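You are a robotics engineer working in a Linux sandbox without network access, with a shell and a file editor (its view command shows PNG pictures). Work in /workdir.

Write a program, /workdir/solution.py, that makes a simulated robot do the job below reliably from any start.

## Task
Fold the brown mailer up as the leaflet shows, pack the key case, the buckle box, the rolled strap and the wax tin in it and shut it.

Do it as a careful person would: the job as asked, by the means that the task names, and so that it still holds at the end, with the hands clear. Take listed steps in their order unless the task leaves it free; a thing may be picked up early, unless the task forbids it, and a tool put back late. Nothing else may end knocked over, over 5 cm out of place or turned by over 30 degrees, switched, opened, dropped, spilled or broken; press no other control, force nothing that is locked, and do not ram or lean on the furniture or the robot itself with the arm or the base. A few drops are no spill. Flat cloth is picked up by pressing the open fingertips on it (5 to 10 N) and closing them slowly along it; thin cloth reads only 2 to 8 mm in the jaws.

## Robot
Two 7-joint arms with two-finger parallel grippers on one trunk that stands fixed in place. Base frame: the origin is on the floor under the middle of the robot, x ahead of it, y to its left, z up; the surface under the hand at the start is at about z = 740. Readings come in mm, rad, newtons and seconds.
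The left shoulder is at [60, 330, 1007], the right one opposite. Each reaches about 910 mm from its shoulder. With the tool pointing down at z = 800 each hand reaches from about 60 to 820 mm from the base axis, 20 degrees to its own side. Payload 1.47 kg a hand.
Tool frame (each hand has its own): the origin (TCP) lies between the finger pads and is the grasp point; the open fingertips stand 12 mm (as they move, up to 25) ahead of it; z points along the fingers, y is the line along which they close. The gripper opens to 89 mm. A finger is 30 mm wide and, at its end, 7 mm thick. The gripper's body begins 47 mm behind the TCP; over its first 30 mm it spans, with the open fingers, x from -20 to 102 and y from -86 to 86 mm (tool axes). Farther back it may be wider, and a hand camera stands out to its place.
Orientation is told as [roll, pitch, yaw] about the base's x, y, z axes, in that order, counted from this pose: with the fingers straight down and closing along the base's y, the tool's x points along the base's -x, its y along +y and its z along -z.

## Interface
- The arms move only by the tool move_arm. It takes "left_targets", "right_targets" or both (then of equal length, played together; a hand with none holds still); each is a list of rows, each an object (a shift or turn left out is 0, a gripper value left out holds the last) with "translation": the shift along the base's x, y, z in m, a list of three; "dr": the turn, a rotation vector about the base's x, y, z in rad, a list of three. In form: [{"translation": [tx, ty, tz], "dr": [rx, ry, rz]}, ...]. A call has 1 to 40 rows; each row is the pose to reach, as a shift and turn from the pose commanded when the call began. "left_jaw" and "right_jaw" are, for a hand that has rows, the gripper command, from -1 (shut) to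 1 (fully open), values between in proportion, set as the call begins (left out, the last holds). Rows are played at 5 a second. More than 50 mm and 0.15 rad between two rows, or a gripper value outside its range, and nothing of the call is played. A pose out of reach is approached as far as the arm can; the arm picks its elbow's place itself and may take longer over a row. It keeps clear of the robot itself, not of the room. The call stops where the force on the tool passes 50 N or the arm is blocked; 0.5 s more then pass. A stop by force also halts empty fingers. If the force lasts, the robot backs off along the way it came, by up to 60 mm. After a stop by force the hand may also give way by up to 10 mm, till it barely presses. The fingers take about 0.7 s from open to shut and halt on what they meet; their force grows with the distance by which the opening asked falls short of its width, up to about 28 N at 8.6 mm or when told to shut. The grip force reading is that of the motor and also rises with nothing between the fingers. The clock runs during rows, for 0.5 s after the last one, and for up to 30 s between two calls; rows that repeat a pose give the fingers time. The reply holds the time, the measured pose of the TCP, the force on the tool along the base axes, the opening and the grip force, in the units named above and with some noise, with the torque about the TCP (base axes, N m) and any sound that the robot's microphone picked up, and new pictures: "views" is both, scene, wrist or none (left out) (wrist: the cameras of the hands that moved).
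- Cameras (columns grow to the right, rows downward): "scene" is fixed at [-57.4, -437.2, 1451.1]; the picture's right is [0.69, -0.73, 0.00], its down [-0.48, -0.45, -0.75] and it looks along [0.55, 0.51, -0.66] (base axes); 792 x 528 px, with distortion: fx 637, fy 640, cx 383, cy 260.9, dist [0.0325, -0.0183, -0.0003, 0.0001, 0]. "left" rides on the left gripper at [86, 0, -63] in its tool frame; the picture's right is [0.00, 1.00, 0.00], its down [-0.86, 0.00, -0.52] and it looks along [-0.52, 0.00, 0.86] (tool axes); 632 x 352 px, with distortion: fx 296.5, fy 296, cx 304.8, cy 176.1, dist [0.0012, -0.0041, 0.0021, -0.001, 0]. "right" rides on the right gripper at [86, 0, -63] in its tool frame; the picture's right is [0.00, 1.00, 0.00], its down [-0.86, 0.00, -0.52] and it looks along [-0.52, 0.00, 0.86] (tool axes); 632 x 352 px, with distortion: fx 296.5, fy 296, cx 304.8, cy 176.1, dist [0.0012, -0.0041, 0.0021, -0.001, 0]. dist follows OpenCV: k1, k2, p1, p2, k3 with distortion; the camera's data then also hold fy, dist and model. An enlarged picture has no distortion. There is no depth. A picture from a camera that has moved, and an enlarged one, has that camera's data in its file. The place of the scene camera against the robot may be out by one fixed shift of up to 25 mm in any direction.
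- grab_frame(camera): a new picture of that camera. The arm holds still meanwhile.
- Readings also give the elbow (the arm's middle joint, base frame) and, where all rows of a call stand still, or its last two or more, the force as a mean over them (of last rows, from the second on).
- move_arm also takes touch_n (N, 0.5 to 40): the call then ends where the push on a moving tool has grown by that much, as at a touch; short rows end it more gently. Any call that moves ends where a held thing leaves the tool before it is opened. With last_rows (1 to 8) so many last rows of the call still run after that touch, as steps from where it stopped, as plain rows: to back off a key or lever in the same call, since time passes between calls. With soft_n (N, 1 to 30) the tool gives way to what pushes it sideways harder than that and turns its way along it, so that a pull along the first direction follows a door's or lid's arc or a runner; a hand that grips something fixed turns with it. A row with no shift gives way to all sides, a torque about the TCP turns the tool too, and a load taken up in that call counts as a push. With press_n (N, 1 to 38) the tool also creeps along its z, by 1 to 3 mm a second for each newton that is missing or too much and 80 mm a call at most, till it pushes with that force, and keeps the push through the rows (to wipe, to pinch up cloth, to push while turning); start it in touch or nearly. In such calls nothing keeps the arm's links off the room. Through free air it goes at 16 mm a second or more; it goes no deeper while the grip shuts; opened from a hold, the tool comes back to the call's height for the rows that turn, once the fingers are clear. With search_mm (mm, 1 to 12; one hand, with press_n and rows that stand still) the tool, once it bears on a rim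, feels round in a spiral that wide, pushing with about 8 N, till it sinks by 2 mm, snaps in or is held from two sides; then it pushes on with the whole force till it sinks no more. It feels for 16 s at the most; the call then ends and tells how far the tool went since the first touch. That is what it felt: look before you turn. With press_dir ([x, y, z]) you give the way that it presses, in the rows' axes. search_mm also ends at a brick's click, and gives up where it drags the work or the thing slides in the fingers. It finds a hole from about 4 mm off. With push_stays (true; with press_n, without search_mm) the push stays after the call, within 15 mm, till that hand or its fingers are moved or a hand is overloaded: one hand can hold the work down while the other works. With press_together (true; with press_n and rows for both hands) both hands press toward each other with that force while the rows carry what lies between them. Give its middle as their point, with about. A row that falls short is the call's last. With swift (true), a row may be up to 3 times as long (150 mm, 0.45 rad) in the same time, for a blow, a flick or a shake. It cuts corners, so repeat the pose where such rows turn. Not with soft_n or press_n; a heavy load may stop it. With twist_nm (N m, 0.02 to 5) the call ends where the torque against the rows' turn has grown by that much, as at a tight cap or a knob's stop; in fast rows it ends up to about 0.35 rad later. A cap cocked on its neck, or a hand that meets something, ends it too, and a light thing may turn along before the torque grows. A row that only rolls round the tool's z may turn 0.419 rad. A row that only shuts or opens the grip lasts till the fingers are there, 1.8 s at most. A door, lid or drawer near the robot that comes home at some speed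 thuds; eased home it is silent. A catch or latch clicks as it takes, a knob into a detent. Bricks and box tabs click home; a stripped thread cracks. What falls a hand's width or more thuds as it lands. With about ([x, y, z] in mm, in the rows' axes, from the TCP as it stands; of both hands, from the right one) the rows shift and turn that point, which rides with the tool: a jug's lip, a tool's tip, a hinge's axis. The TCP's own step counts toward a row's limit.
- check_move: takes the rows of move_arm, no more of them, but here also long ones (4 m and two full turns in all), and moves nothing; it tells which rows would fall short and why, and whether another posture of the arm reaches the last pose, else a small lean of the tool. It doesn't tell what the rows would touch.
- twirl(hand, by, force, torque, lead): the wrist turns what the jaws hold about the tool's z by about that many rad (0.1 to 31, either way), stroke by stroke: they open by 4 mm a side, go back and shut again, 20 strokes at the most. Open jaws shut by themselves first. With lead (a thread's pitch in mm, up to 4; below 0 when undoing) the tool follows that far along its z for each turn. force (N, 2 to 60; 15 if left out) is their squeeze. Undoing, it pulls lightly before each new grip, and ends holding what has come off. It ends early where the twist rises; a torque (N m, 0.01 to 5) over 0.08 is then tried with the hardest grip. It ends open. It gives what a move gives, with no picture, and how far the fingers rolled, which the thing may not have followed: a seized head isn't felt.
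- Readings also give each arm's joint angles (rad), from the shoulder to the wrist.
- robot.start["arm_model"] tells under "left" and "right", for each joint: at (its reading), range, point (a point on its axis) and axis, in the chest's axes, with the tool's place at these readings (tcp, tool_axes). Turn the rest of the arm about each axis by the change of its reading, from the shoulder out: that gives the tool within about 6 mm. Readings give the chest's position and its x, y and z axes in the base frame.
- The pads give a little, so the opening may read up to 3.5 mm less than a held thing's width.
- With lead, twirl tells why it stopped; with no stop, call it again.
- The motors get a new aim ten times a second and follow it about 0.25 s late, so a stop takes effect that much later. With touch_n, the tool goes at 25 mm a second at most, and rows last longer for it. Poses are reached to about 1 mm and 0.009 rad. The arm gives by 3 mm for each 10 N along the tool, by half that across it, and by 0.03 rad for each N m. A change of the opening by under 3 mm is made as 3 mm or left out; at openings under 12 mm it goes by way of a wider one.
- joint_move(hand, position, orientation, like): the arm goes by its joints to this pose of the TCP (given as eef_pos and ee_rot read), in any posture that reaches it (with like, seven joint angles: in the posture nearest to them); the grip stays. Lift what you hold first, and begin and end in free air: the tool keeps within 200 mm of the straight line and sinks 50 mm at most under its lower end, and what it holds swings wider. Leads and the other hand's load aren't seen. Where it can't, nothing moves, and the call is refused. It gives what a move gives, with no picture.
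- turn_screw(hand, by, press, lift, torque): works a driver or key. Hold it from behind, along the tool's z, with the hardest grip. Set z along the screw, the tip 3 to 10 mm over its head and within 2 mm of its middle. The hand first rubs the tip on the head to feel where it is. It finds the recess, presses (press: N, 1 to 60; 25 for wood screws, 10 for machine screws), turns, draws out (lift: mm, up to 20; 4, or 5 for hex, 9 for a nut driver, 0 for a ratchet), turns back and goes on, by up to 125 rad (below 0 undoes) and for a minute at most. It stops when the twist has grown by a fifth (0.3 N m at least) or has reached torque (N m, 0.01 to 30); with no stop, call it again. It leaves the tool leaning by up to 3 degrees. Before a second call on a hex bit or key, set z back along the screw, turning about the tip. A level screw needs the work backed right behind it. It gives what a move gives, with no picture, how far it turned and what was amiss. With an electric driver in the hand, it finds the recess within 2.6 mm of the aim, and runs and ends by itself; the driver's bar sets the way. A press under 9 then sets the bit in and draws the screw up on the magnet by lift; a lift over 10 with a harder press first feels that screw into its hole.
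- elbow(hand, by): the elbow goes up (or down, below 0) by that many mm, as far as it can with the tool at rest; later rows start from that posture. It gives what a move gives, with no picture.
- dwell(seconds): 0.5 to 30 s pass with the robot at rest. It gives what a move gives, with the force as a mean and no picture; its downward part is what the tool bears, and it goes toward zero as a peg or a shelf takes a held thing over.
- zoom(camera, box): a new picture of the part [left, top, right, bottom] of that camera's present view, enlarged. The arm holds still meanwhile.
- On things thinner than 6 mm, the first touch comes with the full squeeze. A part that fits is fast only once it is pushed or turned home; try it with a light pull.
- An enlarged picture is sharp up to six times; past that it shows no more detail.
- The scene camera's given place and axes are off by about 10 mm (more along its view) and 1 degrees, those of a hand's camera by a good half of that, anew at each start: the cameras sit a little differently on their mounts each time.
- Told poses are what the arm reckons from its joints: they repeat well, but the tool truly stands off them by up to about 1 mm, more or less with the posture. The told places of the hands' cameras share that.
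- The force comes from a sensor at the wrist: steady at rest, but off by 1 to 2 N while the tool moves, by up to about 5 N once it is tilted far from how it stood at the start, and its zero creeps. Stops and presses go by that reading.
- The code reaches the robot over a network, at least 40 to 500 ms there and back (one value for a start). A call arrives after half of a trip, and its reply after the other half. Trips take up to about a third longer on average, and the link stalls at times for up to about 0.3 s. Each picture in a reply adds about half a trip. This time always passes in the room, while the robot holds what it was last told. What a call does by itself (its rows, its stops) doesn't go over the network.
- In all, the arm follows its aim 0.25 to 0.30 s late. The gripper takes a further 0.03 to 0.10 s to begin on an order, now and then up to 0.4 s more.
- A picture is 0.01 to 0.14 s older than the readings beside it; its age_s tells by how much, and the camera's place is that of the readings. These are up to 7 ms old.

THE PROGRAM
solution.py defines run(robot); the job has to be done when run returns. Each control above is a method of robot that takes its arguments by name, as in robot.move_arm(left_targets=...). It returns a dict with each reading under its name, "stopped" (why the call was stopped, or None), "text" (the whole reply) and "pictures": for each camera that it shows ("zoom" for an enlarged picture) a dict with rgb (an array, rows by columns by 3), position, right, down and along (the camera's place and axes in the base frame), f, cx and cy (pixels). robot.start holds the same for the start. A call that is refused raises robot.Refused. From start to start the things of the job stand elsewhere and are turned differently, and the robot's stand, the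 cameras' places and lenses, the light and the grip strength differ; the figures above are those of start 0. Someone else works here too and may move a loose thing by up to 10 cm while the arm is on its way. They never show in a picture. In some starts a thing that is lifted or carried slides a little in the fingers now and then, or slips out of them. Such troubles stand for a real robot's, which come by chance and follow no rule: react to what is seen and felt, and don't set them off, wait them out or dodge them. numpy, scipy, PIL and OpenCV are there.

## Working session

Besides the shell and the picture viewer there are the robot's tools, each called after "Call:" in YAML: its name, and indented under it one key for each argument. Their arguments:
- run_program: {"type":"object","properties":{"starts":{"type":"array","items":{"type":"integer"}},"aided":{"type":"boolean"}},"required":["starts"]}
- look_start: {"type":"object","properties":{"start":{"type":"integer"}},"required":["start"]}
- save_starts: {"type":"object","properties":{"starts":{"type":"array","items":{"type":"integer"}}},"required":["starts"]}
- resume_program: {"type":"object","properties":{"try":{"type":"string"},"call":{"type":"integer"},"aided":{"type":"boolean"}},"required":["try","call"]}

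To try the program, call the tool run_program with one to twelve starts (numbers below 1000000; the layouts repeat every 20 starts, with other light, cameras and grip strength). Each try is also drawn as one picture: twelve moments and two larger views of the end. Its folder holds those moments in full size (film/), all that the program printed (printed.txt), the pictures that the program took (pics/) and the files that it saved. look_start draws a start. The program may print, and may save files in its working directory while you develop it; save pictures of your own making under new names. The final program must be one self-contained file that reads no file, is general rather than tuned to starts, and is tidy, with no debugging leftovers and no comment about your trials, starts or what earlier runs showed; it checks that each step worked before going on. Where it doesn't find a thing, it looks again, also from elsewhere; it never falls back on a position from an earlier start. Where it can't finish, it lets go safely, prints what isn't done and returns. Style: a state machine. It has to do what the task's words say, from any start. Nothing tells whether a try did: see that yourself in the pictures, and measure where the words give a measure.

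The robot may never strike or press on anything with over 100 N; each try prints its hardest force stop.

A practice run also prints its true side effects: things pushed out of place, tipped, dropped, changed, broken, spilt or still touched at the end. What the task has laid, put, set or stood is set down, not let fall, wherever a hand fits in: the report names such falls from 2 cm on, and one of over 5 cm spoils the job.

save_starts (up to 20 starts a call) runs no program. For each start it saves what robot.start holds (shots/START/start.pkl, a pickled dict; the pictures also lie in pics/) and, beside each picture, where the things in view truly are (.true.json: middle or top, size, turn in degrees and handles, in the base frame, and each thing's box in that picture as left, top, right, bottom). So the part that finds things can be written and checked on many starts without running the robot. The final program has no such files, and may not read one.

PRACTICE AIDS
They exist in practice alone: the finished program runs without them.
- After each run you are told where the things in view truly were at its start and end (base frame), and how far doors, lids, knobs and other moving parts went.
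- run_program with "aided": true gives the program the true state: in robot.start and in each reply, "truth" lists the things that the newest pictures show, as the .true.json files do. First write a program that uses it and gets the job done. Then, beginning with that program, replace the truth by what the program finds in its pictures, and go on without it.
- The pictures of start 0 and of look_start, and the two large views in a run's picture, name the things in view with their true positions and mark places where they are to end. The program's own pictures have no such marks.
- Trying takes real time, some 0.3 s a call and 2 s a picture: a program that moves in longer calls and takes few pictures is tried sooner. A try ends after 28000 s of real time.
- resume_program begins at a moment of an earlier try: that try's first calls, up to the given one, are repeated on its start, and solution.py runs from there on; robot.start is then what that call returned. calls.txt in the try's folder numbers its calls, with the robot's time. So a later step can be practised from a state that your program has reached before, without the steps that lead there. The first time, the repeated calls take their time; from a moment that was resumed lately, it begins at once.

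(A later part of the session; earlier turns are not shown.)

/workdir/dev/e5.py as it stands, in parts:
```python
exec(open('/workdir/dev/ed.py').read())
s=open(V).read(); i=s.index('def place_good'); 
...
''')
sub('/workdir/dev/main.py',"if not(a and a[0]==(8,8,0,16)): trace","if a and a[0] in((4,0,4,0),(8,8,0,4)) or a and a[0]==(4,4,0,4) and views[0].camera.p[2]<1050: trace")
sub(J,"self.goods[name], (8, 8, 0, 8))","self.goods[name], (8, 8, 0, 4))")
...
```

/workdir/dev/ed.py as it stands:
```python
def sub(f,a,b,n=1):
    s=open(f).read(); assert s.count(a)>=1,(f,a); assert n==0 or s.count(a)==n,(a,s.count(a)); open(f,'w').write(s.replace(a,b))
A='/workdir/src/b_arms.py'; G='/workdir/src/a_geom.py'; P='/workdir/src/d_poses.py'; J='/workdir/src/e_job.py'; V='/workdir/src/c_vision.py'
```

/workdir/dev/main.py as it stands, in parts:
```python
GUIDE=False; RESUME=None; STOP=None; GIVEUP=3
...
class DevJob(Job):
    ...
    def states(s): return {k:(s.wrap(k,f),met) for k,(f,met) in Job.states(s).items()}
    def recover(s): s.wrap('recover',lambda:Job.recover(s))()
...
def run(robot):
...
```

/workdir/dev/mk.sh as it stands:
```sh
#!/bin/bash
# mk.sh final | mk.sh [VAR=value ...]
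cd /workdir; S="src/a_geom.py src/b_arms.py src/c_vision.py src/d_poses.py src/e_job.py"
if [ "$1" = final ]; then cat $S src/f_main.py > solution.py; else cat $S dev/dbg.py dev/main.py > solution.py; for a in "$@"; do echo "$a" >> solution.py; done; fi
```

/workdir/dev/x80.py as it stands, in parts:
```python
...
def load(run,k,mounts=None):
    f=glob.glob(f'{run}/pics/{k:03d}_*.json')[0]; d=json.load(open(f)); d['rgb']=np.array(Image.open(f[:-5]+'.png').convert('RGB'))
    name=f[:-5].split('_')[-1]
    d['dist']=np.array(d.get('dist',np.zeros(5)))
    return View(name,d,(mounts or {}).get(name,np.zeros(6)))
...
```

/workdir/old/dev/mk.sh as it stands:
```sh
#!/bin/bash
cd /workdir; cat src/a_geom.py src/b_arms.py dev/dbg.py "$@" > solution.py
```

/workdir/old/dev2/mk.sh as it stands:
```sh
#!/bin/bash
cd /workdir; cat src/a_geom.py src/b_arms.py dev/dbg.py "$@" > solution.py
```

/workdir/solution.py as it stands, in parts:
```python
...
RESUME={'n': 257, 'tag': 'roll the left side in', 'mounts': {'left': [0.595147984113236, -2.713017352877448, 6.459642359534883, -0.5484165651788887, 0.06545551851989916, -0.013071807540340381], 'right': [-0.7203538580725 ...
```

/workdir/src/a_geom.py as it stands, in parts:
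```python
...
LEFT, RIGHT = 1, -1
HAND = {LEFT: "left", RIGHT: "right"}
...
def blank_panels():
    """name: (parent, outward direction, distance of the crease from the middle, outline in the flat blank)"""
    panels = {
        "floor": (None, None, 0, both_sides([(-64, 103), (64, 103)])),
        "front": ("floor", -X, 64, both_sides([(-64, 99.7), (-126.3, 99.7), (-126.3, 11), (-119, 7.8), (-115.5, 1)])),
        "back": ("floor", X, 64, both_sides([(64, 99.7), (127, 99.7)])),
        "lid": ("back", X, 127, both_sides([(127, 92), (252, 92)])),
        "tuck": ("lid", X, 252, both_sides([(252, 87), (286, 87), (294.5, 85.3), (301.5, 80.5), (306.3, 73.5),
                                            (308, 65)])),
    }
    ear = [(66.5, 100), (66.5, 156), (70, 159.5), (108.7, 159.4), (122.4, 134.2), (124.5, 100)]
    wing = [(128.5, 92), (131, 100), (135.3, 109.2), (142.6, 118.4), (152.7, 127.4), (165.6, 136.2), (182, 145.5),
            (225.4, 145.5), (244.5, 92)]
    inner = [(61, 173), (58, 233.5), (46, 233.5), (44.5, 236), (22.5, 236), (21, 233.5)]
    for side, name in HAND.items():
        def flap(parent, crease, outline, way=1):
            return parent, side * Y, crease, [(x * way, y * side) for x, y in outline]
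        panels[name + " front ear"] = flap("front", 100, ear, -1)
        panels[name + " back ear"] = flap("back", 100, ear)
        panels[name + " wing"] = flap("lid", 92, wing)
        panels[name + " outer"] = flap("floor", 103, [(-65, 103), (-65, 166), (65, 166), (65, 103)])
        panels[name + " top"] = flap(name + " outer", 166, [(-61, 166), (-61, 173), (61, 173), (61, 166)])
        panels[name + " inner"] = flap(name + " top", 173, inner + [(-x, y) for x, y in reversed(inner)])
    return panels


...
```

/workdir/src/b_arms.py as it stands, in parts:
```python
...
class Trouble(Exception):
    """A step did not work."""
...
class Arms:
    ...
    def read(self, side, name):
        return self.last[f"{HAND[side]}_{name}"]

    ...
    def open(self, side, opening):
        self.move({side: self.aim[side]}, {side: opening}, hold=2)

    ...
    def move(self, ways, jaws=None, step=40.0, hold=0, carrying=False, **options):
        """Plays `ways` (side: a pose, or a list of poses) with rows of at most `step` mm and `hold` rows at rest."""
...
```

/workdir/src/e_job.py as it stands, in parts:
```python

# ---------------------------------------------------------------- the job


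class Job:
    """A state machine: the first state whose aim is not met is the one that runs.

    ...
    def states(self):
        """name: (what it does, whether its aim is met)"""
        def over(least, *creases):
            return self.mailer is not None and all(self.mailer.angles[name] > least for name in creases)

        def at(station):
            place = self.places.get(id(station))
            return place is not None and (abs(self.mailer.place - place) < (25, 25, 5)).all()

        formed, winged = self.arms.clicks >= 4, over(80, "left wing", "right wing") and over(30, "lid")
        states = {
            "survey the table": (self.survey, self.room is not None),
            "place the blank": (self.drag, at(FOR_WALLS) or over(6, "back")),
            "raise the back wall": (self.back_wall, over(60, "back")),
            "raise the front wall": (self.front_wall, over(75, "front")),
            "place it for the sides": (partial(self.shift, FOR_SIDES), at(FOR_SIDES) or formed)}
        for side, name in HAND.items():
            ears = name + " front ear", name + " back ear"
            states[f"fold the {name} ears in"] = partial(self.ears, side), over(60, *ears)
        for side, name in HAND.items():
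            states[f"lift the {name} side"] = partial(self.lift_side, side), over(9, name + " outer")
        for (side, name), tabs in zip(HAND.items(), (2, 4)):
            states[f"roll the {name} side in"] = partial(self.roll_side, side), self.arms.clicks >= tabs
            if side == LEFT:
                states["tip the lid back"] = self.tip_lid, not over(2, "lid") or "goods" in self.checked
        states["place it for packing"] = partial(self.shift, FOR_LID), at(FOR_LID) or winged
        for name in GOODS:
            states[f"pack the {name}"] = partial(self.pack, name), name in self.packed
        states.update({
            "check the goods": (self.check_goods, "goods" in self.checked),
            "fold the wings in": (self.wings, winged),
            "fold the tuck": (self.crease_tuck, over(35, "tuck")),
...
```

```bash
cd /workdir && sed -n 290,450p src/e_job.py; cat dev/x97.py; python3 dev/x97.py 97; python3 dev/x97.py 97 right; python3 dev/x96.py 97
```

```text
        arms.move({LEFT: [behind_lid(60), behind_lid(60) + vec(0, 130, 30)], RIGHT: [flap, flap + Z * 60]})

    def front_wall(self):
        """Pries the front wall up, pushes it upright and then presses it far over so that it stays."""
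        arms, angle = self.arms, self.mailer.angles["front"]
        floor, flap = standing(8, 84, Y, 33, Y), standing(24, 150, Y, 25, Y)
        first = max(angle - 8, 16)

        def pushing(a, share=1):
            force = vec(np.interp(a, [0, 90, 125], [0, 4, 2]), 0, np.interp(a, [0, 90, 125], [4.5, 0, -4]))
            return arms.bearing(RIGHT, at_front_edge(a, 62, np.interp(a, [20, 100], [13, 10]), 20), share * force)

        def pressing(a, share=1):
            way = unit(vec(sin(a), 0, cos(a) - np.interp(a, [90, 140], [0, 0.6])))
            return arms.bearing(RIGHT, on_front_wall(a), share * np.interp(a, [45, 90, 135, 152], [0, 4, 7, 14]) * way)

        start = at_front_edge(0, 70) + Z * 10 if angle < 16 else at_front_edge(first, 72, 0, 20)
        self.approach({LEFT: floor + Z * 14, RIGHT: start}, {LEFT: 0, RIGHT: PRY_OPENING})
        self.expect({"front": 89})
        if angle < 16:
            arms.press(LEFT, floor, vec(-6, 0, -30))
            self.pry(RIGHT, at_front_edge, lambda a: vec(cos(a), 0, -sin(a)), lambda a: vec(sin(a), 0, cos(a)),
                     13, 4, 48, 0.85)
            arms.move({RIGHT: [at_front_edge(a, np.interp(a, [20, 34, 48], [70, 61, 59])) for a in sweep(48, 20, 4)]})
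        arms.move({RIGHT: at_front_edge(first, 68, 13, 20)}, hold=2)
        arms.move({LEFT: [floor, floor + Z * 14, flap + Z * 14]}, step=25)
        arms.press(LEFT, flap, vec(-2, 0, -30))
        arms.move({RIGHT: [pushing(a) for a in sweep(first, 105, 3)]}, hold=5)
        arms.move({RIGHT: [pushing(a, 0.3) for a in sweep(105, 50, 8)] + [pushing(50, 0) + vec(-25, 0, 45)]})
        arms.move({RIGHT: [pressing(38) + Z * 50, pressing(38) + Z * 45, pressing(38)]}, {RIGHT: 0}, step=15)
        arms.move({RIGHT: [pressing(a) for a in (*sweep(38, 128, 4), *sweep(128, 151, 1.5))]}, hold=1)
        arms.dwell(8)
        arms.move({RIGHT: [pressing(a, 0.3) for a in sweep(151, 70, 5)]}, hold=1)
        arms.move({RIGHT: [on_front_wall(70), on_front_wall(70) + Z * 70],
                   LEFT: [flap, flap + Z * 15, flap + vec(-20, 90, 60)]})
        self.mailer = self.mailer.changed({"left front ear": -19, "right front ear": -19})

    def ears(self, side):
        """Bends each ear of one side far in, so that it springs back to about square."""
        arms, floor = self.arms, on_floor(-side)
        self.approach({side: on_ear(side, "front", 87, -38, 47, 4) + side * Y * 60, -side: floor + Z * 14},
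                      {LEFT: 0, RIGHT: 0})
        arms.press(-side, floor, -Z * 25)
        for wall, wall_angle, start in (("front", 87, (-38, 47, 4)), ("back", 74, (-15, 52, 14))):
            tip = partial(on_ear, side, wall, wall_angle)
            self.expect({f"{HAND[side]} {wall} ear": 80})
            if wall == "back":
                arms.move({side: tip(*start) + side * Y * 75 + Z * 10}, hold=1)
            arms.move({side: tip(*start)}, step=20)
            way = [tip(a, np.interp(a, [0, 40], [47, 42])) for a in sweep(start[0], 143, 5)]
            arms.move({side: way}, step=9, hold=2)
            arms.dwell(4)
            arms.move({side: [tip(a) for a in sweep(143, 55, 10)] + [tip(55) + side * Y * 85]}, hold=1)
        arms.move({-side: [floor, floor + Z * 15]})

    def lift_side(self, side):
        """Pries a side flap up until it keeps enough of a slope for a finger to get under it."""
        arms, edge, wall = self.arms, partial(at_side_edge, side), astride_front(side)
        over = wall + vec(-6, 0, 80)
        self.approach({side: edge(0) + vec(-8, 0, 12), -side: over}, {side: 0, -side: 34})
        arms.move({-side: [wall.towards(over, 0.25), wall + Z * 1.5]}, step=15, hold=1)
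        arms.grip([-side], 1.5, 5)
        twisted = Pose(wall.p, turn(Z, 0.6 * side) @ wall.R)  # against the turn that the prying gives the mailer
        arms.move({-side: arms.bearing(-side, twisted, vec(-3, 0, -21))}, step=5, hold=1)
        self.expect({HAND[side] + " outer": 17})
        self.pry(side, edge, lambda a: X, lambda a: vec(0, -side * sin(a), cos(a)), 8.7, 1.7, 42, 0.9)
        arms.move({side: [arms.bearing(side, edge(a), X * np.interp(a, [18, 30], [0, 5])) for a in sweep(42, 18, 4)]
                   + [edge(18) - X * 10]})
        arms.move({side: edge(18) + vec(-10, side * 60, 0), -side: wall + Z}, step=25, hold=1)
        arms.open(-side, 24)
        arms.move({-side: over})

    def roll_side(self, side):
        """Raises a side wall, rolls its inner wall over the ears and presses its two tabs into the floor."""
        arms, name, floor = self.arms, HAND[side], on_floor(-side)
        half_rolled, astride = self.mailer.angles[name + " outer"] > 35, rolling(side, 85, 60, 40)
        start, opening = (astride + side * Y * 110, 60) if half_rolled else (under_side(side, 10, 150), 0)
        self.approach({side: start, -side: floor + Z * 14}, {side: opening, -side: 0})
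        arms.press(-side, floor, -Z * 25)
        self.expect({name + " outer": 90, name + " top": 88, name + " inner": 92})
        if half_rolled:
            arms.move({side: [astride, rolling(side, 85, 60, 30)]}, step=6, hold=2)
        else:
            arms.move({side: [under_side(side, a, np.interp(a, [40, 75], [113, 118])) for a in (10, *sweep(10, 78, 4))]
                       + [rolling(side, 0, 0, 35)]}, step=15, hold=1)
            arms.move({side: rolling(side, 0, 60, 35)}, {side: 60}, hold=1)
            arms.move({side: [rolling(side, a, 60, np.interp(a, [0, 85], [35, 30])) for a in sweep(0, 85, 5)]}, hold=2)
        for opening in (51, 42, 34, 26):  # near the ridge, a push bends the outer crease rather than the inner one
            arms.move({side: astride_side(side, 70 if half_rolled else 77, opening, 35)}, {side: opening}, 3, hold=1)
        if side == LEFT:
            self.square_walls(RIGHT)
        for height, opening, tilt in ((63, 23, 25), (50, 20, 12)):
            arms.move({side: astride_side(side, height, opening, tilt)}, {side: opening}, step=2, hold=4)
        arms.move({side: across_side(side, 93, 25)}, {side: 26}, step=2, hold=3)
        if side == LEFT:
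            arms.move({RIGHT: [arms.pose(RIGHT) + Z * 30, floor + Z * 80, floor + Z * 14]}, step=15)
            arms.press(RIGHT, floor, -Z * 25)
        self.lock_side(side)
        arms.move({-side: [floor + Z * height for height in (0, 8, 90)]}, step=20)
        squared = {"front": 88.5, "back": 88.5, name + " front ear": 90, name + " back ear": 90}
        self.mailer = self.mailer.changed(squared)

    def lock_side(self, side):
        """Pinches a rolled side flat, stroking it to help the inner wall along, and presses it down."""
        arms, top = self.arms, across_side(side, 98, 72.5)
        for out, height in ((96, 26), (98, 29), *((99.5, 33), (99.5, 22)) * 4):
            arms.move({side: across_side(side, out, height)}, {side: 0}, step=1, hold=6)
            if arms.opening(side) < 11:
                break
        arms.move({side: across_side(side, 99.5, 23)}, step=2, hold=8)
        if not 7 < arms.opening(side) < 11:
            raise Trouble(f"the {HAND[side]} wall is {arms.opening(side):.1f} mm thick")
        arms.move({side: across_side(side, 99.5, 26)}, {side: 30}, hold=2)
        arms.move({side: top + Z * 16}, step=15, hold=1)
        arms.move({side: top + Z * 14}, {side: 0}, hold=1)
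        arms.press(side, top, -Z * 22)
        arms.dwell(2)
        arms.move({side: [top, top + Z * 5, top + Z * 60]}, step=20)

    def square_walls(self, side):
        """Draws the front and back walls upright by the ears of one side, so that the other side can roll over."""
        arms = self.arms
        arms.move({side: [on_floor(side) + Z * height for height in (0, 5, 85)]}, step=25)
        for wall, first, force in (("front", 84, 3), ("back", 70, 6)):
            tip = partial(over_ear, side, wall)
            arms.move({side: [tip(first, 25), tip(first, 3)]}, step=25, hold=1)
            arms.move({side: [arms.bearing(side, tip(a), -Z * np.interp(a - first, [0, 4], [0, force]))
                              for a in sweep(first, 87.5, 1.5)]}, hold=3)
            if wall == "front":
                arms.move({side: [tip(88, 3), tip(88, 30)]}, step=15)

    def tip_lid(self):
        """Bends the lid backwards until it rests clear of the box's opening."""
        arms, wall, angle = self.arms, on_side_wall(LEFT), self.mailer.angles["lid"] + 10
        self.approach({LEFT: wall + Z * 14, RIGHT: before_lid(angle)}, {LEFT: 0, RIGHT: 0})
        arms.press(LEFT, wall, -Z * 20)
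        self.expect({"lid": -6})
        arms.move({RIGHT: [before_lid(a) for a in sweep(angle, -27, 2.5)]}, hold=10)
        arms.move({RIGHT: [before_lid(a) for a in sweep(-27, 12, 4)]})
        arms.move({LEFT: [wall, wall + Z * 10, wall + Z * 60]}, step=20)

    # ------------------------------------------------------------ packing

    def find_goods(self, name):
        """Looks down on the board, and on its surroundings if need be, until this thing is found."""
        near = self.goods.pop(name).p[:2] if name in self.goods else self.look_at
        self.arms.open(RIGHT, 89)
        for shift in ((0, 0), (110, 0), (-110, 0), (0, 170), (0, -120)):
            spot = np.clip(near + shift, (310, -350), (640, 120))
            slant = np.interp(np.linalg.norm(spot - SHOULDER), [430, 730], [8, 34])  # keeps far spots within reach
            pose = viewing(vec(*spot, TABLE) + X * 30, lean(-X, slant), -X, 380)
            view = self.look_from(RIGHT, self.arms.frame.inverse() @ pose)
            found = {other: find_good(GOODS[other], view, spot) for other in GOODS if other not in self.packed}
            self.goods.update({other: pose for other, pose in found.items() if pose})
            if found[name]:
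                return
        raise Trouble(f"the {name} is not to be seen")

    def leeway(self, name, pose):
        """The room to grip a thing: from its sides to the other goods, and from the hand's bulk to the mailer."""
        gaps = []
import sys,pickle,glob
exec(open('/workdir/dev/view.py').read().split("if __name__")[0])
for run in sorted(glob.glob('/workdir/runs/[01]*')):
    if int(run.split('/')[-1][:3])<int(sys.argv[1]): continue
    try: log=[e for e in pickle.load(open(run+'/log.pkl','rb')) if e['what']=='move_arm']
    except Exception: continue
    hand=sys.argv[2] if len(sys.argv)>2 else 'left'; i=hand=='right'
    L=[e for e in log if e['tag']==f'roll the {hand} side in']
    o=[]
    for w0 in (60,53,46,40,34,26):
        c=[j for j,e in enumerate(L[:32]) if abs(e[hand+'_gripper_width']-w0)<1.6]
        if not c: continue
        e=L[c[-1] if w0!=26 else c[0]]; F,H=state(e); T,w,_=H[i]; p=T(vec(0,0,tip_reach(w)))
        o.append(f"T{e['ang'].get(hand+' top',0):.0f} I{e['ang'].get(hand+' inner',0):.0f} O{e['ang'].get(hand+' outer',0):.0f}"+(f" y{p[1]:.1f} z{p[2]:.1f}" if w0 in(60,53) else ''))
    if o: print(run.split('/')[-1][:3]+'/'+run.split('start')[-1],'lid %.0f'%L[3]['ang'].get('lid',-99),' | '.join(o))
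097/152 lid 11 T36 I44 O92 y83.7 z65.1 | T34 I50 O88 | T34 I45 O87
097/152 lid -4 T65 I13 O90 y-82.9 z64.3 | T67 I8 O88 | T63 I6 O88
097/152 2 b0.0 | fz1 T98 I62 f82.9 b68.3 | fz-0 T98 I61 f86.0 b86.6 | fz-3 T70 I110 f86.0 b83.5 | fz19 T77 I103 f86.0 b83.8 | fz-0 T78 I101 f86.0 b83.9 OK
```

```bash
cd /workdir && cat runs/097_start152/trace.txt | cut -c1-220 | head -120
```

```text
257 t571 L[-0 -0 -0]w24 R[-0 1 0]w0 (473,209,-0) 18/0 RO=18 LO=17 RFE=81 LFE=82 RBE=80
== roll the left side in at call 257 t571
262 t579 L[-0 -1 -1]w24 R[0 1 0]w0 (473,209,-0) 18/0 LBE=80 lid=11
   look [473.2 209.4  17.9] misfit 0.001 0.4s err [ 0.2  0.4 -0.1] {'LFE': (87, 82)}
267 t589 L[-0 -0 -0]w0 R[0 1 0]w0 (473,209,-0) 18/0 front=85 back=68
   look [472.7 209.7  17.8] misfit 0.000 0.5s err [-0.3  0.7 -0.2] {'LFE': (88, 82), 'RFE': (85, 81)}
272 t596 L[-0 -0 -0]w0 R[-1 0 20]w0 (473,209,-0) 18/0 
273 t597 L[-0 -0 -0]w0 R[-2 -0 26]w0 (473,209,-0) 18/0 
274 t602 L[-0 1 0]w0 R[-1 -0 26]w0 (473,209,-0) 18/0 LI=7 LT=8 LO=81 LFE=88
275 t604 L[-1 -0 -0]w60 R[-2 -0 26]w0 (473,209,-0) 18/0 LT=6 LO=83
276 t608 L[0 2 3]w60 R[-2 -0 26]w0 (473,209,-0) 18/0 LI=44 LT=36 LO=92 LFE=104 LBE=99
277 t611 L[-1 -1 3]w51 R[-1 0 2]w0 (473,209,-0) 18/0 LI=50 LO=89 LFE=90 LBE=94 STOP stopped in row 4 (left hand): the held thing left the tool; the commanded pose is now the 
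278 t612 L[1 -0 2]w51 R[-5 -2 29]w0 (473,209,-0) 18/0 
279 t614 L[-0 -0 2]w42 R[-5 -2 29]w0 (473,209,-0) 18/0 LI=51 LO=87 LBE=89
280 t615 L[-1 -0 2]w34 R[-5 -2 29]w0 (473,209,-0) 18/0 
281 t617 L[-1 -0 3]w26 R[-4 -2 29]w0 (473,209,-0) 18/0 LI=45
282 t619 L[-1 -0 3]w26 R[0 1 0]w0 (473,209,-0) 18/0 
284 t623 L[-1 -0 3]w26 R[2 1 4]w0 (473,209,-0) 18/0 
285 t624 L[-1 -0 3]w26 R[-0 1 0]w0 (473,209,-0) 18/0 
287 t630 L[-1 -0 3]w26 R[-3 0 6]w0 (473,209,-0) 18/0 
288 t632 L[-1 -0 3]w24 R[-0 0 2]w0 (473,209,-0) 18/0 LI=51 LT=43 STOP stopped in row 4 (left hand): the held thing left the tool; the commanded pose is now the 
289 t635 L[-1 -1 4]w23 R[-2 0 5]w0 (473,209,-0) 18/0 LT=69
290 t638 L[1 -2 3]w21 R[-1 1 5]w0 (473,210,-0) 18/0 LT=95
291 t642 L[-0 -1 1]w26 R[-1 1 4]w0 (474,211,-0) 18/0 LI=62 LT=98
292 t645 L[-0 -1 -0]w27 R[0 1 0]w0 (473,211,0) 18/0 front=86 back=87
293 t647 L[-0 -1 -0]w27 R[0 1 0]w0 (473,212,0) 18/0 
294 t649 L[0 -1 -1]w27 R[-1 0 20]w0 (473,212,-0) 18/0 
295 t650 L[0 -1 -0]w27 R[-0 0 26]w0 (473,212,-0) 18/0 
296 t653 L[-0 2 2]w22 R[-0 0 25]w0 (473,212,-0) 18/0 LI=78 LT=87 back=84
297 t656 L[1 5 -3]w10 R[-1 -0 26]w0 (473,211,-0) 18/0 LI=110 LT=70
298 t659 L[-10 7 19]w10 R[0 0 25]w0 (473,211,-0) 18/0 LI=103 LT=77
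299 t661 L[-0 -0 -0]w30 R[-0 -0 26]w0 (473,211,-0) 18/0 LI=101
301 t664 L[-1 -0 -0]w0 R[-0 -0 26]w0 (473,211,-0) 18/0 
302 t666 L[-0 -0 -0]w0 R[-0 -1 26]w0 (473,211,-0) 18/0 
303 t667 L[-2 -1 16]w0 R[0 0 25]w0 (473,211,-0) 18/0 LI=94 LT=85 front=88 back=88 heard: click, click
304 t668 L[2 -1 20]w0 R[0 0 25]w0 (473,211,-0) 18/0 LI=88 LT=93
306 t673 L[-0 -0 -0]w0 R[-0 -0 26]w0 (473,211,-0) 18/0 
307 t676 L[-0 -0 -0]w0 R[0 0 0]w0 (473,211,-0) 18/0 
== tip the lid back at call 307 t676
   look [474.  211.4  18.2] misfit 0.002 0.4s err [1.  0.4 0.2] {'LT': (88, 92), 'LI': (92, 87), 'RFE': (85, 80)}
   look [473.7 211.9  18.3] misfit 0.001 0.5s err [0.7 0.9 0.3] {'LT': (88, 92), 'LI': (92, 87), 'RFE': (86, 80)}
322 t700 L[-2 0 12]w0 R[0 0 0]w0 (473,211,-0) 18/0 
323 t701 L[-1 -0 21]w0 R[-0 0 0]w0 (473,211,-0) 18/0 
324 t708 L[-1 -0 21]w0 R[-1 0 1]w0 (474,211,-0) 18/0 lid=-18 back=85
325 t711 L[-1 -0 20]w0 R[0 0 0]w0 (474,211,-0) 18/0 lid=-4 back=88
326 t712 L[-0 -0 -0]w0 R[0 1 0]w0 (473,211,-0) 18/0 
== roll the right side in at call 326 t712
   look [473.9 211.8  18.3] misfit 0.002 0.3s err [0.9 0.8 0.3] {'LT': (88, 92), 'LI': (92, 87), 'RFE': (87, 80)}
   look [473.7 211.7  18.3] misfit 0.001 0.5s err [0.7 0.7 0.3] {'LT': (88, 92), 'LI': (92, 87), 'RFE': (88, 80)}
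341 t735 L[-1 1 20]w0 R[-0 1 0]w0 (473,211,-0) 18/0 
342 t736 L[0 -2 24]w0 R[-0 0 0]w0 (473,211,-0) 18/0 
343 t742 L[-0 -2 24]w0 R[-0 -0 0]w0 (473,211,-0) 18/0 RI=6 RT=6 RFE=89
344 t743 L[0 -1 24]w0 R[0 0 1]w60 (473,211,-0) 18/0 
345 t748 L[0 -1 24]w0 R[-1 0 2]w60 (473,211,-0) 18/0 RI=13 RT=65 RO=90
346 t749 L[1 -1 24]w0 R[1 1 2]w51 (473,211,-0) 18/0 RI=10 RT=71 RO=87
347 t751 L[0 -2 23]w0 R[1 1 3]w42 (473,211,-0) 18/0 RI=8 RT=68
348 t752 L[-0 -1 25]w0 R[1 1 3]w35 (473,211,-0) 18/0 
349 t753 L[0 -1 24]w0 R[-0 0 2]w26 (473,211,-0) 18/0 RT=63
350 t756 L[0 -1 24]w0 R[-1 1 4]w24 (473,211,-0) 18/0 RT=94
351 t759 L[0 -1 24]w0 R[-2 -1 10]w21 (473,211,-0) 18/0 RI=29 RT=99
352 t763 L[-0 -1 24]w0 R[0 1 3]w26 (473,211,-0) 18/0 RI=60 RBE=90
353 t766 L[-0 -1 24]w0 R[1 3 0]w22 (473,211,0) 18/0 RI=73 RT=91
354 t769 L[-1 -1 25]w0 R[2 4 -2]w18 (473,211,0) 18/0 RI=89 RT=80
355 t772 L[-1 -1 25]w0 R[-1 -1 -4]w10 (473,211,2) 18/1 RI=110 RT=70
356 t775 L[0 -1 24]w0 R[-5 -5 6]w10 (474,211,-0) 19/0 
357 t777 L[-0 -1 24]w0 R[0 1 1]w30 (474,212,-0) 19/0 RI=103 RT=76
359 t780 L[-1 -1 25]w0 R[0 1 0]w0 (474,212,-0) 19/0 
361 t783 L[0 -1 24]w0 R[0 1 15]w0 (474,212,-0) 19/0 RI=98 RT=81 heard: click, click
362 t785 L[-0 -1 24]w0 R[1 1 20]w0 (474,212,-0) 19/0 RI=91 RT=90
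364 t790 L[-0 -1 24]w0 R[0 1 0]w0 (474,212,-0) 19/0 back=89
365 t792 L[-1 -1 -1]w0 R[-0 1 0]w0 (473,212,-0) 19/0 
== place it for packing at call 365 t792
```

```bash
cd /workdir && cat dev/res2.py; cat dev/main.py; sed -n 290,312p runs/091_start152/calls.txt | cut -c1-200; cat runs/091_start152/printed.txt
```

```text
# res2.py FINALRUN DEVRUN 'state' call picA picB : RESUME for a final run, from a dev run's snapshot + the final run's pictures
import sys,pickle,glob,cv2
argv=sys.argv; exec(open('/workdir/dev/x80.py').read().split("if __name__")[0])
run='/workdir/runs/'+argv[1]; D=pickle.load(open('/workdir/runs/'+argv[2]+'/looks.pkl','rb'))
d=[s for s in D['snaps'] if argv[3] in s['tag']][0]
m0,mounts,room,views,I=survey(run)
vs=[load(run,int(k),mounts) for k in argv[5:7]]
for v in vs: v.kind[(v.kind>0)&~room.behind(v)]=0
m=search(Mailer(*d['mailer']),vs,8); m,u=fit(m,vs); print(m.place,u,m.misfit(vs),{k:round(v) for k,v in m.angles.items()},mounts)
d['mailer']=(m.place.tolist(),{k:float(v) for k,v in m.angles.items()}); d['mounts']={k:v.tolist() for k,v in mounts.items()}; d['n']=int(argv[4])
d['room']=[np.round(cv2.resize(np.float32(a),(80,60),interpolation=cv2.INTER_AREA)).astype(int).tolist() for a in (room.clear,room.inland,room.free*1.0)]
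open('/workdir/solution.py','a').write('RESUME=%r\n'%d)

GUIDE=False; RESUME=None; STOP=None; GIVEUP=3
class Quit(Exception): pass
class DevJob(Job):
    def __init__(s,robot):
        Job.__init__(s,robot); robot.job=s; s.looks=[]; s.snaps=[]; s.troubles=0; s.shot=[]
    def snap(s):
        P=lambda p:(p.p.tolist(),p.R.tolist())
        return dict(n=s.robot.n,tag=s.robot.tag,mounts={k:v.tolist() for k,v in s.mounts.items()},mailer=s.mailer and (s.mailer.place.tolist(),{k:float(v) for k,v in s.mailer.angles.items()}),unseen={k:float(v) for k,v in s.unseen.items()},
            places=[s.places[id(k)].tolist() if id(k) in s.places else None for k in (FOR_WALLS,FOR_SIDES,FOR_LID)],goods={k:P(v) for k,v in s.goods.items()},packed=sorted(s.packed),checked=sorted(s.checked),board=list(map(float,s.look_at)),clicks=s.arms.clicks,rise={k:float(v) for k,v in s.arms.rise.items()})
    def restore(s,d):
        s.mounts={k:np.array(v) for k,v in d['mounts'].items()}; s.adopt(Mailer(*d['mailer'])); s.unseen=d['unseen']; s.places={id(k):np.array(v) for k,v in zip((FOR_WALLS,FOR_SIDES,FOR_LID),d['places']) if v}
        s.goods={k:Pose(v[0],np.array(v[1])) for k,v in d['goods'].items()}; s.packed=set(d['packed']); s.checked=set(d['checked']); s.look_at=np.array(d['board']); s.arms.clicks=d.get('clicks',2*sum(s.mailer.angles[k+' inner']>85 for k in HAND.values()))
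        s.arms.rise=d.get('rise',s.arms.rise); [s.arms.settle(k) for k in HAND]
        s.room=Room.__new__(Room); s.room.clear,s.room.inland,s.room.free=[cv2.resize(np.array(a,np.float32),TableMap.SHAPE[::-1]) for a in d['room']]
    def save(s):
        s.robot.dump(); pickle.dump(dict(looks=s.looks,snaps=s.snaps,room=s.room and (s.room.clear,s.room.inland,s.room.free*1.0)),open('looks.pkl','wb'))
    def wrap(s,name,f):
        def g():
            s.robot.tag=name; s.snaps.append(s.snap()); s.save(); trace(f'== {name} at call {s.robot.n} t{s.robot.t:.0f}')
            if name==STOP or s.troubles>=GIVEUP: raise Quit()
            try: f()
            except (Trouble,s.robot.Refused) as e: s.troubles+=1; trace('!! ',repr(e)); print(f'[{s.robot.n}] ',end=''); raise
        return g
    def states(s): return {k:(s.wrap(k,f),met) for k,(f,met) in Job.states(s).items()}
    def recover(s): s.wrap('recover',lambda:Job.recover(s))()
    def view(s,name):
        v=Job.view(s,name); v.n=s.robot.n; s.shot.append((s.robot.n,name)); s.lastviews=(getattr(s,'lastviews',[])+[v])[-2:]
        s.looks.append(dict(kind='view',n=s.robot.n,name=name,tag=s.robot.tag,things=dict(s.robot.things),held=s.held,mount=v.mount,tool=(s.arms.base_pose(RIGHT).p,s.arms.base_pose(RIGHT).R)))
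        return v
    def judged(s,f,kind,views=None):
        r=s.robot; before=s.mailer; unseen=dict(s.unseen); s.shot=[(v.n,v.name) for v in views or []]; t=time.process_time(); err=None
        try: f()
        except Trouble as e: err=e
        dt=time.process_time()-t; m=s.mailer
        s.looks.append(dict(kind=kind,shots=list(s.shot),tag=r.tag,before=before and (before.place,before.angles),unseen=unseen,after=m and (m.place,m.angles),truth=r.box and (r.place(),dict(r.ang)),mounts=dict(s.mounts),err=str(err)))
        if m is not None:
            msg=f'   {kind} {m.place} misfit {m.misfit(views or s.lastviews):.3f} {dt:.1f}s'
            if r.box:
                d=m.place-r.place(); bad={abbr(k):(round(v),round(r.ang[k])) for k,v in m.angles.items() if abs(v-r.ang.get(k,v))>4}
                msg+=f' err {d} {bad or ""}'
                if GUIDE and (err or np.abs(d[:2]).max()>2.5 or abs(d[2])>1.2):
                    msg+=f' GUIDED {err}'; print(r.n,r.tag,msg); s.adopt(Mailer(r.place(),{**m.angles,**r.ang})); s.unseen={}; err=None
            trace(msg)
        if err: raise err
    def look(s,views): s.judged(lambda:Job.look(s,views),'look',views)
    def measure(s): s.judged(lambda:Job.measure(s),'measure')
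    def survey(s): s.judged(lambda:Job.survey(s),'survey')
    def goal_frame(s,st):
        r=Job.goal_frame(s,st); trace('   goal',r[0]); return r
_fg=fit_good
def fit_good(good,views,guess,*a):
    p,sh=_fg(good,views,guess,*a); name=[k for k,g in GOODS.items() if g.colour is good.colour][0]; t=SPY.things.get(name)
    if a and a[0] in((4,0,4,0),(8,8,0,4)) or a and a[0]==(4,4,0,4) and views[0].camera.p[2]<1050: trace(f'   good {name} {p.p} {p.yaw:.1f} share {sh:.2f} moved {p.p-guess.p}',*(['err',p(Z*good.rims[-1][0]/2)-t['centre'],'%.1f'%((p.yaw-t['yaw']+90)%180-90)] if t else []))
    return p,sh
def run(robot):
    global SPY
    robot=SPY=Spy(robot,RESUME['n'] if RESUME else 0); job=DevJob(robot)
    if RESUME: job.restore(RESUME)
    try: job.run()
    except Quit: pass
    finally:
        job.save(); print('end',robot.tag,'call',robot.n,'t',round(robot.t),'shorts',robot.shorts,'rise',{k:round(float(v),1) for k,v in job.arms.rise.items()})
290 638.1 s move_arm
291 641.4 s move_arm
292 644.4 s move_arm
293 645.8 s move_arm
294 647.9 s move_arm
295 649.1 s move_arm
296 650.5 s move_arm
297 652.2 s move_arm
298 653.4 s move_arm
299 656.1 s dwell
300 658.9 s move_arm
301 661.3 s move_arm
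302 664.3 s move_arm
303 667.6 s joint_move
304 668.9 s dwell
305 669.2 s grab_frame
306 670.9 s joint_move
307 672.2 s dwell
308 672.4 s grab_frame
309 676.9 s joint_move
310 678.4 s joint_move
311 680.7 s move_arm
312 681.0 s grab_frame
roll the left side in: the left wall is 37.6 mm thick
roll the left side in: the left wall is 43.2 mm thick
roll the left side in: the left outer crease did not fold
Not done: roll the left side in, tip the lid back, roll the right side in, place it for packing, pack the key case, pack the buckle box, pack the rolled strap, pack the wax tin, check the goods, fold the wings in, fold the tuck, shut the lid, check the box
```

```bash
cd /workdir && python3 - <<'E'
exec(open('/workdir/dev/ed.py').read())
sub(J,'''        arms.move({-side: [floor + Z * height for height in (0, 8, 90)]}, step=20)
        squared = {"front": 88.5, "back": 88.5, name + " front ear": 90, name + " back ear": 90}
''','''        arms.move({-side: [floor + Z * height for height in (0, 8, 90)]}, step=20)
        if arms.clicks < TABS[side]:
            raise Trouble(f"the {name} tabs did not click home")
        squared = {"front": 88.5, "back": 88.5, name + " front ear": 90, name + " back ear": 90}
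''')
sub(J,'''        for (side, name), tabs in zip(HAND.items(), (2, 4)):
            states[f"roll the {name} side in"] = partial(self.roll_side, side), self.arms.clicks >= tabs
''','''        for side, name in HAND.items():
            states[f"roll the {name} side in"] = partial(self.roll_side, side), self.arms.clicks >= TABS[side]
''')
sub(J,'''formed, winged = self.arms.clicks >= 4, over''','''formed, winged = self.arms.clicks >= TABS[RIGHT], over''')
sub(J,'''# ---------------------------------------------------------------- the job

''','''# ---------------------------------------------------------------- the job

TABS = {LEFT: 2, RIGHT: 4}  # how many tabs have clicked home once a side is locked

''')
sub('/workdir/dev/main.py','''    try: job.run()
''','''    try:
        if LOST: job.recover()
        job.run()
''')
sub('/workdir/dev/main.py','GUIDE=False;','LOST=False; GUIDE=False;')
E
python3 - <<'E'
import pickle
D=pickle.load(open('/workdir/runs/097_start152/looks.pkl','rb'))
print(D['snaps'][0])
E
```

```text
{'n': 257, 'tag': 'roll the left side in', 'mounts': {'left': [0.595147984113236, -2.713017352877448, 6.459642359534883, -0.5484165651788887, 0.06545551851989916, -0.013071807540340381], 'right': [-0.7203538580725667, 1.3570503025714638, 1.1965133715037772, 0.3502539019748524, 0.17145061107250575, -0.45243299565741774]}, 'mailer': ([473.2036943557727, 209.60759244712168, 17.86226245271668], {'floor': 0.0, 'front': 84.01039766819383, 'back': 68.87546416772418, 'lid': 9.478733759169595, 'tuck': 0.8100968895291687, 'left front ear': 86.74434558651761, 'left back ear': 81.83590632962772, 'left wing': 0.7605235754092994, 'left outer': 18.004221555170066, 'left top': 0.0, 'left inner': 0.0, 'right front ear': 83.7210184956186, 'right back ear': 80.39791917242347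, 'right wing': -0.2752308441014194, 'right outer': 18.051769611173246, 'right top': 0.0, 'right inner': 0.0}), 'unseen': {'right outer': 0.0}, 'places': [[440.0, 205.0, 18.0], [470.0, 210.0, 18.0], None], 'goods': {}, 'packed': [], 'checked': [], 'board': [470.0, -210.0], 'clicks': 0, 'rise': {1: 0.20000000000002416, -1: 0.39999999999995595}}
```

```bash
cd /workdir && grep '^RESUME=' solution.py > /tmp/res257.txt; wc -c /tmp/res257.txt; dev/mk.sh LOST=True GIVEUP=3 "STOP='tip the lid back'"; cat /tmp/res257.txt >> solution.py; cat >> solution.py <<'E'
RESUME['n']=302; RESUME['unseen']={'left outer':18,'left top':0,'left inner':0}; RESUME['mailer'][1].update({'left outer':90,'left top':88,'left inner':92})
E
grep -c '' solution.py
```

```text
62305 /tmp/res257.txt
1788
```

Call:
resume_program:
  try: "091_start152"
  call: 302
  aided: true

```text
start 152: the program ran to its end; ended at 990 s after 166 calls; force stops 0; side effects: none; picture: runs/098_start152/film.png
truly, at the start (base frame, mm): brown mailer middle [392.0, 213.0, 741.0], turned -108.0 degrees; key case middle [374.0, -121.0, 758.0], turned -13.0 degrees; brown mailer inside top [395.0, 212.0, 743.0], turned -108.0 degrees; buckle box middle [351.0, -210.0, 759.0], turned -13.0 degrees; rolled strap middle [446.0, -231.0, 759.0], turned -13.0 degrees; wax tin middle [472.0, -143.0, 758.0], turned -13.0 degrees; brown mailer back wall middle [483.0, 184.0, 741.0], turned to -0.0 degrees (shut 90.0, open 0.0); brown mailer right back ear middle [442.0, 62.0, 741.0], turned to 0.0 degrees (shut 90.0, open 0.0); spares board middle [404.0, -181.0, 744.0], turned -13.0 degrees; brown mailer right outer wall middle [351.0, 85.0, 741.0], turned to 0.0 degrees (shut 90.0, open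 0.0); brown mailer right lid wing middle [538.0, 45.0, 741.0], turned to 0.0 degrees (shut 90.0, open 0.0); brown mailer lid middle [572.0, 156.0, 741.0], turned to 0.0 degrees (shut 90.0, open 0.0); brown mailer right wall top middle [340.0, 51.0, 741.0], turned to 0.0 degrees (shut 90.0, open 0.0); brown mailer right inner wall middle [330.0, 19.0, 741.0], turned to 0.0 degrees (shut 90.0, open 0.0); brown mailer right front ear middle [263.0, 119.0, 741.0], turned to -0.0 degrees (shut 90.0, open 0.0); brown mailer front wall middle [301.0, 242.0, 741.0], turned to 0.0 degrees (shut 90.0, open 0.0)
truly, at the end (base frame, mm): brown mailer middle [474.0, 213.0, 741.0], turned -71.0 degrees; key case middle [374.0, -121.0, 758.0], turned -13.0 degrees; brown mailer inside top [478.0, 214.0, 743.0], turned -71.0 degrees; buckle box middle [351.0, -210.0, 759.0], turned -13.0 degrees; rolled strap middle [446.0, -231.0, 759.0], turned -13.0 degrees; wax tin middle [472.0, -143.0, 758.0], turned -13.0 degrees; brown mailer left inner wall middle [437.0, 320.0, 809.0], turned to 68.8 degrees (shut 90.0, open 0.0); brown mailer right front ear middle [474.0, 100.0, 773.0], turned to 76.7 degrees (shut 90.0, open 0.0); brown mailer right back ear middle [552.0, 127.0, 778.0], turned to 76.0 degrees (shut 90.0, open 0.0); brown mailer right lid wing middle [595.0, 133.0, 865.0], turned to 0.0 degrees (shut 90.0, open 0.0); brown mailer lid middle [557.0, 242.0, 864.0], turned to 9.4 degrees (shut 90.0, open 0.0); brown mailer left wall top middle [427.0, 348.0, 794.0], turned to 38.2 degrees (shut 90.0, open 0.0); brown mailer left front ear middle [406.0, 298.0, 773.0], turned to 85.6 degrees (shut 90.0, open 0.0); brown mailer front wall middle [412.0, 192.0, 773.0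], turned to 88.1 degrees (shut 90.0, open 0.0); brown mailer left lid wing middle [519.0, 351.0, 865.0], turned to 0.9 degrees (shut 90.0, open 0.0); brown mailer back wall middle [542.0, 237.0, 772.0], turned to 74.2 degrees (shut 90.0, open 0.0)
truly, parts that move: brown mailer back wall turns from 90 (shut) to 0 (open) degrees: -0 at the start, -0 to 83.6 on the way, 74.2 at the end; brown mailer right back ear turns from 90 (shut) to 0 (open) degrees: 0 at the start, 0 to 78.1 on the way, 76 at the end; brown mailer right outer wall turns from 90 (shut) to 0 (open) degrees: 0 at the start, 0 to 16.5 on the way, 15.1 at the end; brown mailer right lid wing turns from 90 (shut) to 0 (open) degrees: 0 at the start, 0 to 0 on the way, 0 at the end; brown mailer lid turns from 90 (shut) to 0 (open) degrees: 0 at the start, 0 to 10.4 on the way, 9.4 at the end; brown mailer right wall top turns from 90 (shut) to 0 (open) degrees: 0 at the start, 0 to 0.7 on the way, 0.5 at the end; brown mailer right inner wall turns from 90 (shut) to 0 (open) degrees: 0 at the start, 0 to 0.8 on the way, 0.7 at the end; brown mailer right front ear turns from 90 (shut) to 0 (open) degrees: -0 at the start, -0 to 79.9 on the way, 76.7 at the end
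[357] roll the left side in: the left tabs did not click home
[412] roll the left side in: the left tabs did not click home
[468] roll the left side in: the left tabs did not click home
end recover call 468 t 990 shorts [] rise {1: 0.2, -1: 0.4}
```

```bash
cd /workdir && cat runs/098_start152/trace.txt | cut -c1-200 | head -90
```

```text
302 t664 L[-0 -0 -1]w0 R[0 1 0]w0 (475,210,-0) 18/0 LT=40 LI=64 RO=16 RFE=80 RBE=78 LO=52
== recover at call 302 t664
307 t673 L[-0 -0 -0]w0 R[0 0 0]w0 (475,210,-0) 18/0 lid=10
310 t676 L[-0 -0 -0]w0 R[-0 0 0]w0 (475,210,-0) 18/0 LFE=84
   measure [474.6 211.   17.9] misfit 0.002 3.9s err [-0.4  1.  -0.1] {'LT': (88, 40), 'LI': (92, 64), 'RFE': (84, 80)}
== roll the left side in at call 312 t678
313 t682 L[-0 -0 -0]w0 R[0 0 0]w0 (475,210,-0) 18/0 LBE=80
   look [474.7 211.1  17.9] misfit 0.002 0.6s err [-0.3  1.1 -0.1] {'LT': (88, 40), 'LI': (92, 64), 'RFE': (84, 80)}
321 t695 L[-0 -0 -0]w60 R[0 0 0]w0 (475,210,-0) 18/0 front=86 back=74
   look [474.1 210.9  17.9] misfit 0.000 0.5s err [-0.9  0.9 -0.1] {'LT': (88, 40), 'LI': (92, 64), 'RFE': (85, 80)}
326 t702 L[-1 -0 -0]w60 R[-1 -0 20]w0 (475,210,-0) 18/0 
327 t703 L[-1 -0 -0]w60 R[-0 -1 26]w0 (475,210,-0) 18/0 
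328 t708 L[-1 1 -1]w60 R[-0 -1 26]w0 (475,210,-0) 18/0 LI=60 LO=85 LFE=89 LBE=88
329 t710 L[-1 1 0]w51 R[-0 -1 26]w0 (475,210,-0) 18/0 
330 t712 L[-1 0 -1]w42 R[-0 -1 26]w0 (475,210,-0) 18/0 
331 t713 L[-1 0 -1]w34 R[-0 -1 26]w0 (475,210,-0) 18/0 
332 t715 L[-1 0 0]w25 R[-1 0 2]w0 (475,210,-0) 18/0 LT=39 LI=68 LO=87 STOP stopped in row 3 (left hand): the held thing left the tool; the commanded pose is now the 
333 t717 L[-0 0 -0]w25 R[-3 -2 28]w0 (475,210,-0) 18/0 
334 t719 L[-1 -0 0]w25 R[0 1 0]w0 (475,210,-0) 18/0 
336 t723 L[-0 -1 1]w25 R[1 1 3]w0 (475,210,-0) 18/0 
337 t724 L[-0 -1 1]w25 R[0 1 0]w0 (475,210,-0) 18/0 
339 t730 L[-1 0 -0]w25 R[-1 0 5]w0 (475,210,0) 18/0 LT=42
340 t733 L[-1 1 1]w23 R[-1 0 5]w0 (475,210,-0) 18/0 LT=55 LI=73
341 t736 L[1 -2 2]w20 R[-1 0 5]w0 (475,210,-0) 18/0 LT=61 LI=92 LO=88
342 t740 L[-0 -1 -0]w26 R[-1 1 5]w0 (475,210,-0) 18/0 LT=66 LI=97
343 t743 L[-0 -0 -1]w27 R[0 1 0]w0 (474,212,0) 18/0 front=88 back=84
345 t746 L[0 -0 -1]w27 R[-2 -1 21]w0 (474,212,-0) 18/0 
346 t748 L[-0 -0 -0]w27 R[0 1 25]w0 (474,212,-0) 18/0 
347 t751 L[-3 6 1]w9 R[-0 -1 25]w0 (474,211,-0) 18/0 LT=67 LI=113 LO=90
348 t754 L[-9 4 14]w9 R[1 -0 25]w0 (474,211,-0) 18/0 
349 t756 L[-0 -2 -0]w31 R[-0 -1 25]w0 (474,211,-0) 18/0 LT=65 LI=102
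350 t758 L[-0 -0 -0]w30 R[0 -1 25]w0 (474,211,-0) 18/0 LT=44 LI=66 LO=52 LFE=85 back=74
351 t759 L[-0 -0 -0]w0 R[0 -0 25]w0 (474,211,-0) 18/0 
352 t761 L[-2 -0 6]w0 R[0 -0 25]w0 (474,211,-0) 18/0 LBE=82
353 t762 L[-4 -2 29]w0 R[1 0 24]w0 (474,211,-0) 18/0 LT=39 LI=72 LO=55 LBE=86
354 t764 L[-3 -2 27]w0 R[1 -0 24]w0 (474,211,-0) 18/0 
355 t766 L[-3 -2 26]w0 R[1 -0 24]w0 (474,211,-0) 18/0 
356 t768 L[-0 -1 -0]w0 R[-0 -0 25]w0 (474,211,-0) 18/0 LI=67
357 t771 L[0 -1 -0]w0 R[0 1 0]w0 (474,211,-0) 18/0 
!!  Trouble('the left tabs did not click home')
== recover at call 357 t771
361 t777 L[-0 -1 -1]w0 R[-0 1 0]w0 (474,211,-0) 18/0 LO=52
365 t783 L[-0 -0 -0]w0 R[-0 1 1]w0 (474,211,-0) 18/0 LBE=80
   measure [474.4 211.1  18. ] misfit 0.002 3.1s err [0.4 0.1 0. ] {'LT': (0, 39), 'LI': (92, 67), 'RFE': (86, 78), 'RBE': (81, 77)}
== roll the left side in at call 367 t785
   look [474.4 211.   18. ] misfit 0.002 0.3s err [0.4 0.  0. ] {'LT': (0, 39), 'LI': (92, 67), 'RFE': (87, 78), 'RBE': (82, 77)}
376 t802 L[-0 -1 0]w60 R[-0 0 0]w0 (474,211,-0) 18/0 
   look [473.7 211.5  18.1] misfit 0.003 0.5s err [-0.3  0.5  0.1] {'LT': (0, 39), 'LI': (92, 67), 'RFE': (86, 78), 'RBE': (81, 77)}
381 t809 L[-1 -0 -0]w60 R[-1 -0 20]w0 (474,211,-0) 18/0 
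382 t810 L[-1 -1 -0]w60 R[-1 -0 27]w0 (474,211,-0) 18/0 
383 t816 L[-1 1 -1]w61 R[-1 -0 27]w0 (474,211,-0) 18/0 LI=62 LO=86 LFE=89 LBE=88
384 t817 L[-1 1 0]w51 R[-1 -0 27]w0 (474,211,-0) 18/0 
385 t819 L[-0 1 -1]w42 R[-1 -0 27]w0 (474,211,-0) 18/0 
386 t820 L[-0 1 0]w34 R[-1 -0 27]w0 (474,211,-0) 18/0 LI=64
387 t822 L[-0 0 -0]w26 R[-1 -0 2]w0 (474,210,0) 18/0 LI=67 STOP stopped in row 3 (left hand): the held thing left the tool; the commanded pose is now the 
388 t824 L[-0 1 0]w26 R[-2 -2 28]w0 (474,210,-0) 18/0 
389 t826 L[-0 -1 2]w26 R[0 1 0]w0 (474,210,-0) 18/0 
390 t828 L[-1 -1 1]w26 R[-0 1 0]w0 (474,210,-0) 18/0 
391 t830 L[-1 -1 1]w26 R[-0 0 3]w0 (474,210,-0) 18/0 
392 t832 L[-1 -1 1]w26 R[0 0 0]w0 (474,210,-0) 18/0 
394 t838 L[-1 0 -0]w26 R[0 1 5]w0 (475,209,0) 19/0 LT=42 LO=84
395 t840 L[-0 0 0]w23 R[-0 1 5]w0 (475,209,0) 19/0 LT=53 LI=75
396 t843 L[1 -3 2]w21 R[-1 1 4]w0 (475,210,-0) 19/0 LT=58 LI=95 LO=88
397 t847 L[-0 -2 -0]w26 R[-1 1 4]w0 (475,210,0) 19/0 LT=64 LI=99
398 t850 L[-0 -1 -1]w26 R[-0 1 1]w0 (474,212,0) 18/0 LI=97 front=89 back=83
400 t853 L[0 -0 -0]w26 R[-2 -0 22]w0 (474,212,-0) 18/0 
401 t855 L[0 -0 -0]w26 R[-0 0 25]w0 (474,212,-0) 18/0 
402 t858 L[-0 6 -0]w9 R[-1 -1 26]w0 (473,211,-0) 19/0 LI=115 LO=90
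403 t861 L[-8 3 12]w9 R[-0 -1 25]w0 (474,211,-0) 19/0 
404 t863 L[-0 -2 -1]w30 R[-1 -1 26]w0 (474,211,-0) 19/0 LI=102
405 t865 L[-0 -1 -0]w30 R[-1 -1 26]w0 (474,211,-0) 19/0 LT=44 LI=66 LO=52 LFE=86 back=74
406 t867 L[0 -1 -0]w0 R[-1 -1 26]w0 (474,211,-0) 19/0 LBE=80
407 t868 L[-2 -1 5]w0 R[-0 -0 26]w0 (474,211,-0) 19/0 
408 t870 L[-5 -3 29]w0 R[0 -0 25]w0 (474,211,-0) 19/0 LT=38 LI=73 LO=55 LBE=86
409 t871 L[-3 -3 27]w0 R[0 -0 25]w0 (474,211,-0) 19/0 
410 t874 L[-3 -3 26]w0 R[0 -0 25]w0 (474,211,-0) 19/0 
411 t876 L[-0 -1 -1]w0 R[-1 -1 25]w0 (474,211,-0) 19/0 LI=69
412 t878 L[-0 -0 -0]w0 R[0 1 0]w0 (474,211,-0) 19/0 
!!  Trouble('the left tabs did not click home')
== recover at call 412 t878
416 t885 L[-0 -1 -1]w0 R[0 1 1]w0 (474,211,-0) 19/0 LO=52
420 t892 L[-0 -1 -0]w0 R[0 1 1]w0 (474,211,-0) 19/0 LBE=80
   measure [474.3 211.8  18.4] misfit 0.002 4.8s err [ 0.3  0.8 -0.6] {'LT': (4, 38), 'LI': (92, 69), 'RFE': (87, 78), 'RBE': (82, 77)}
== roll the left side in at call 422 t893
   look [474.3 211.9  18.4] misfit 0.002 0.7s err [ 0.3  0.9 -0.6] {'LT': (4, 38), 'LI': (92, 69), 'RFE': (87, 78), 'RBE': (82, 77)}
431 t912 L[-0 -1 -0]w60 R[0 1 1]w0 (474,211,-0) 19/0 
   look [473.7 212.2  18.5] misfit 0.002 1.1s err [-0.3  1.2 -0.5] {'LT': (4, 38), 'LI': (92, 69), 'RFE': (86, 78), 'RBE': (82, 77)}
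436 t919 L[-0 -1 -0]w60 R[-1 0 20]w0 (474,211,-0) 19/0 
437 t921 L[-0 -1 -0]w60 R[0 1 25]w0 (474,211,-0) 19/0 
438 t926 L[-1 1 -1]w60 R[0 1 25]w0 (474,211,-0) 19/0 LI=63 LO=85 LFE=89 LBE=88
```

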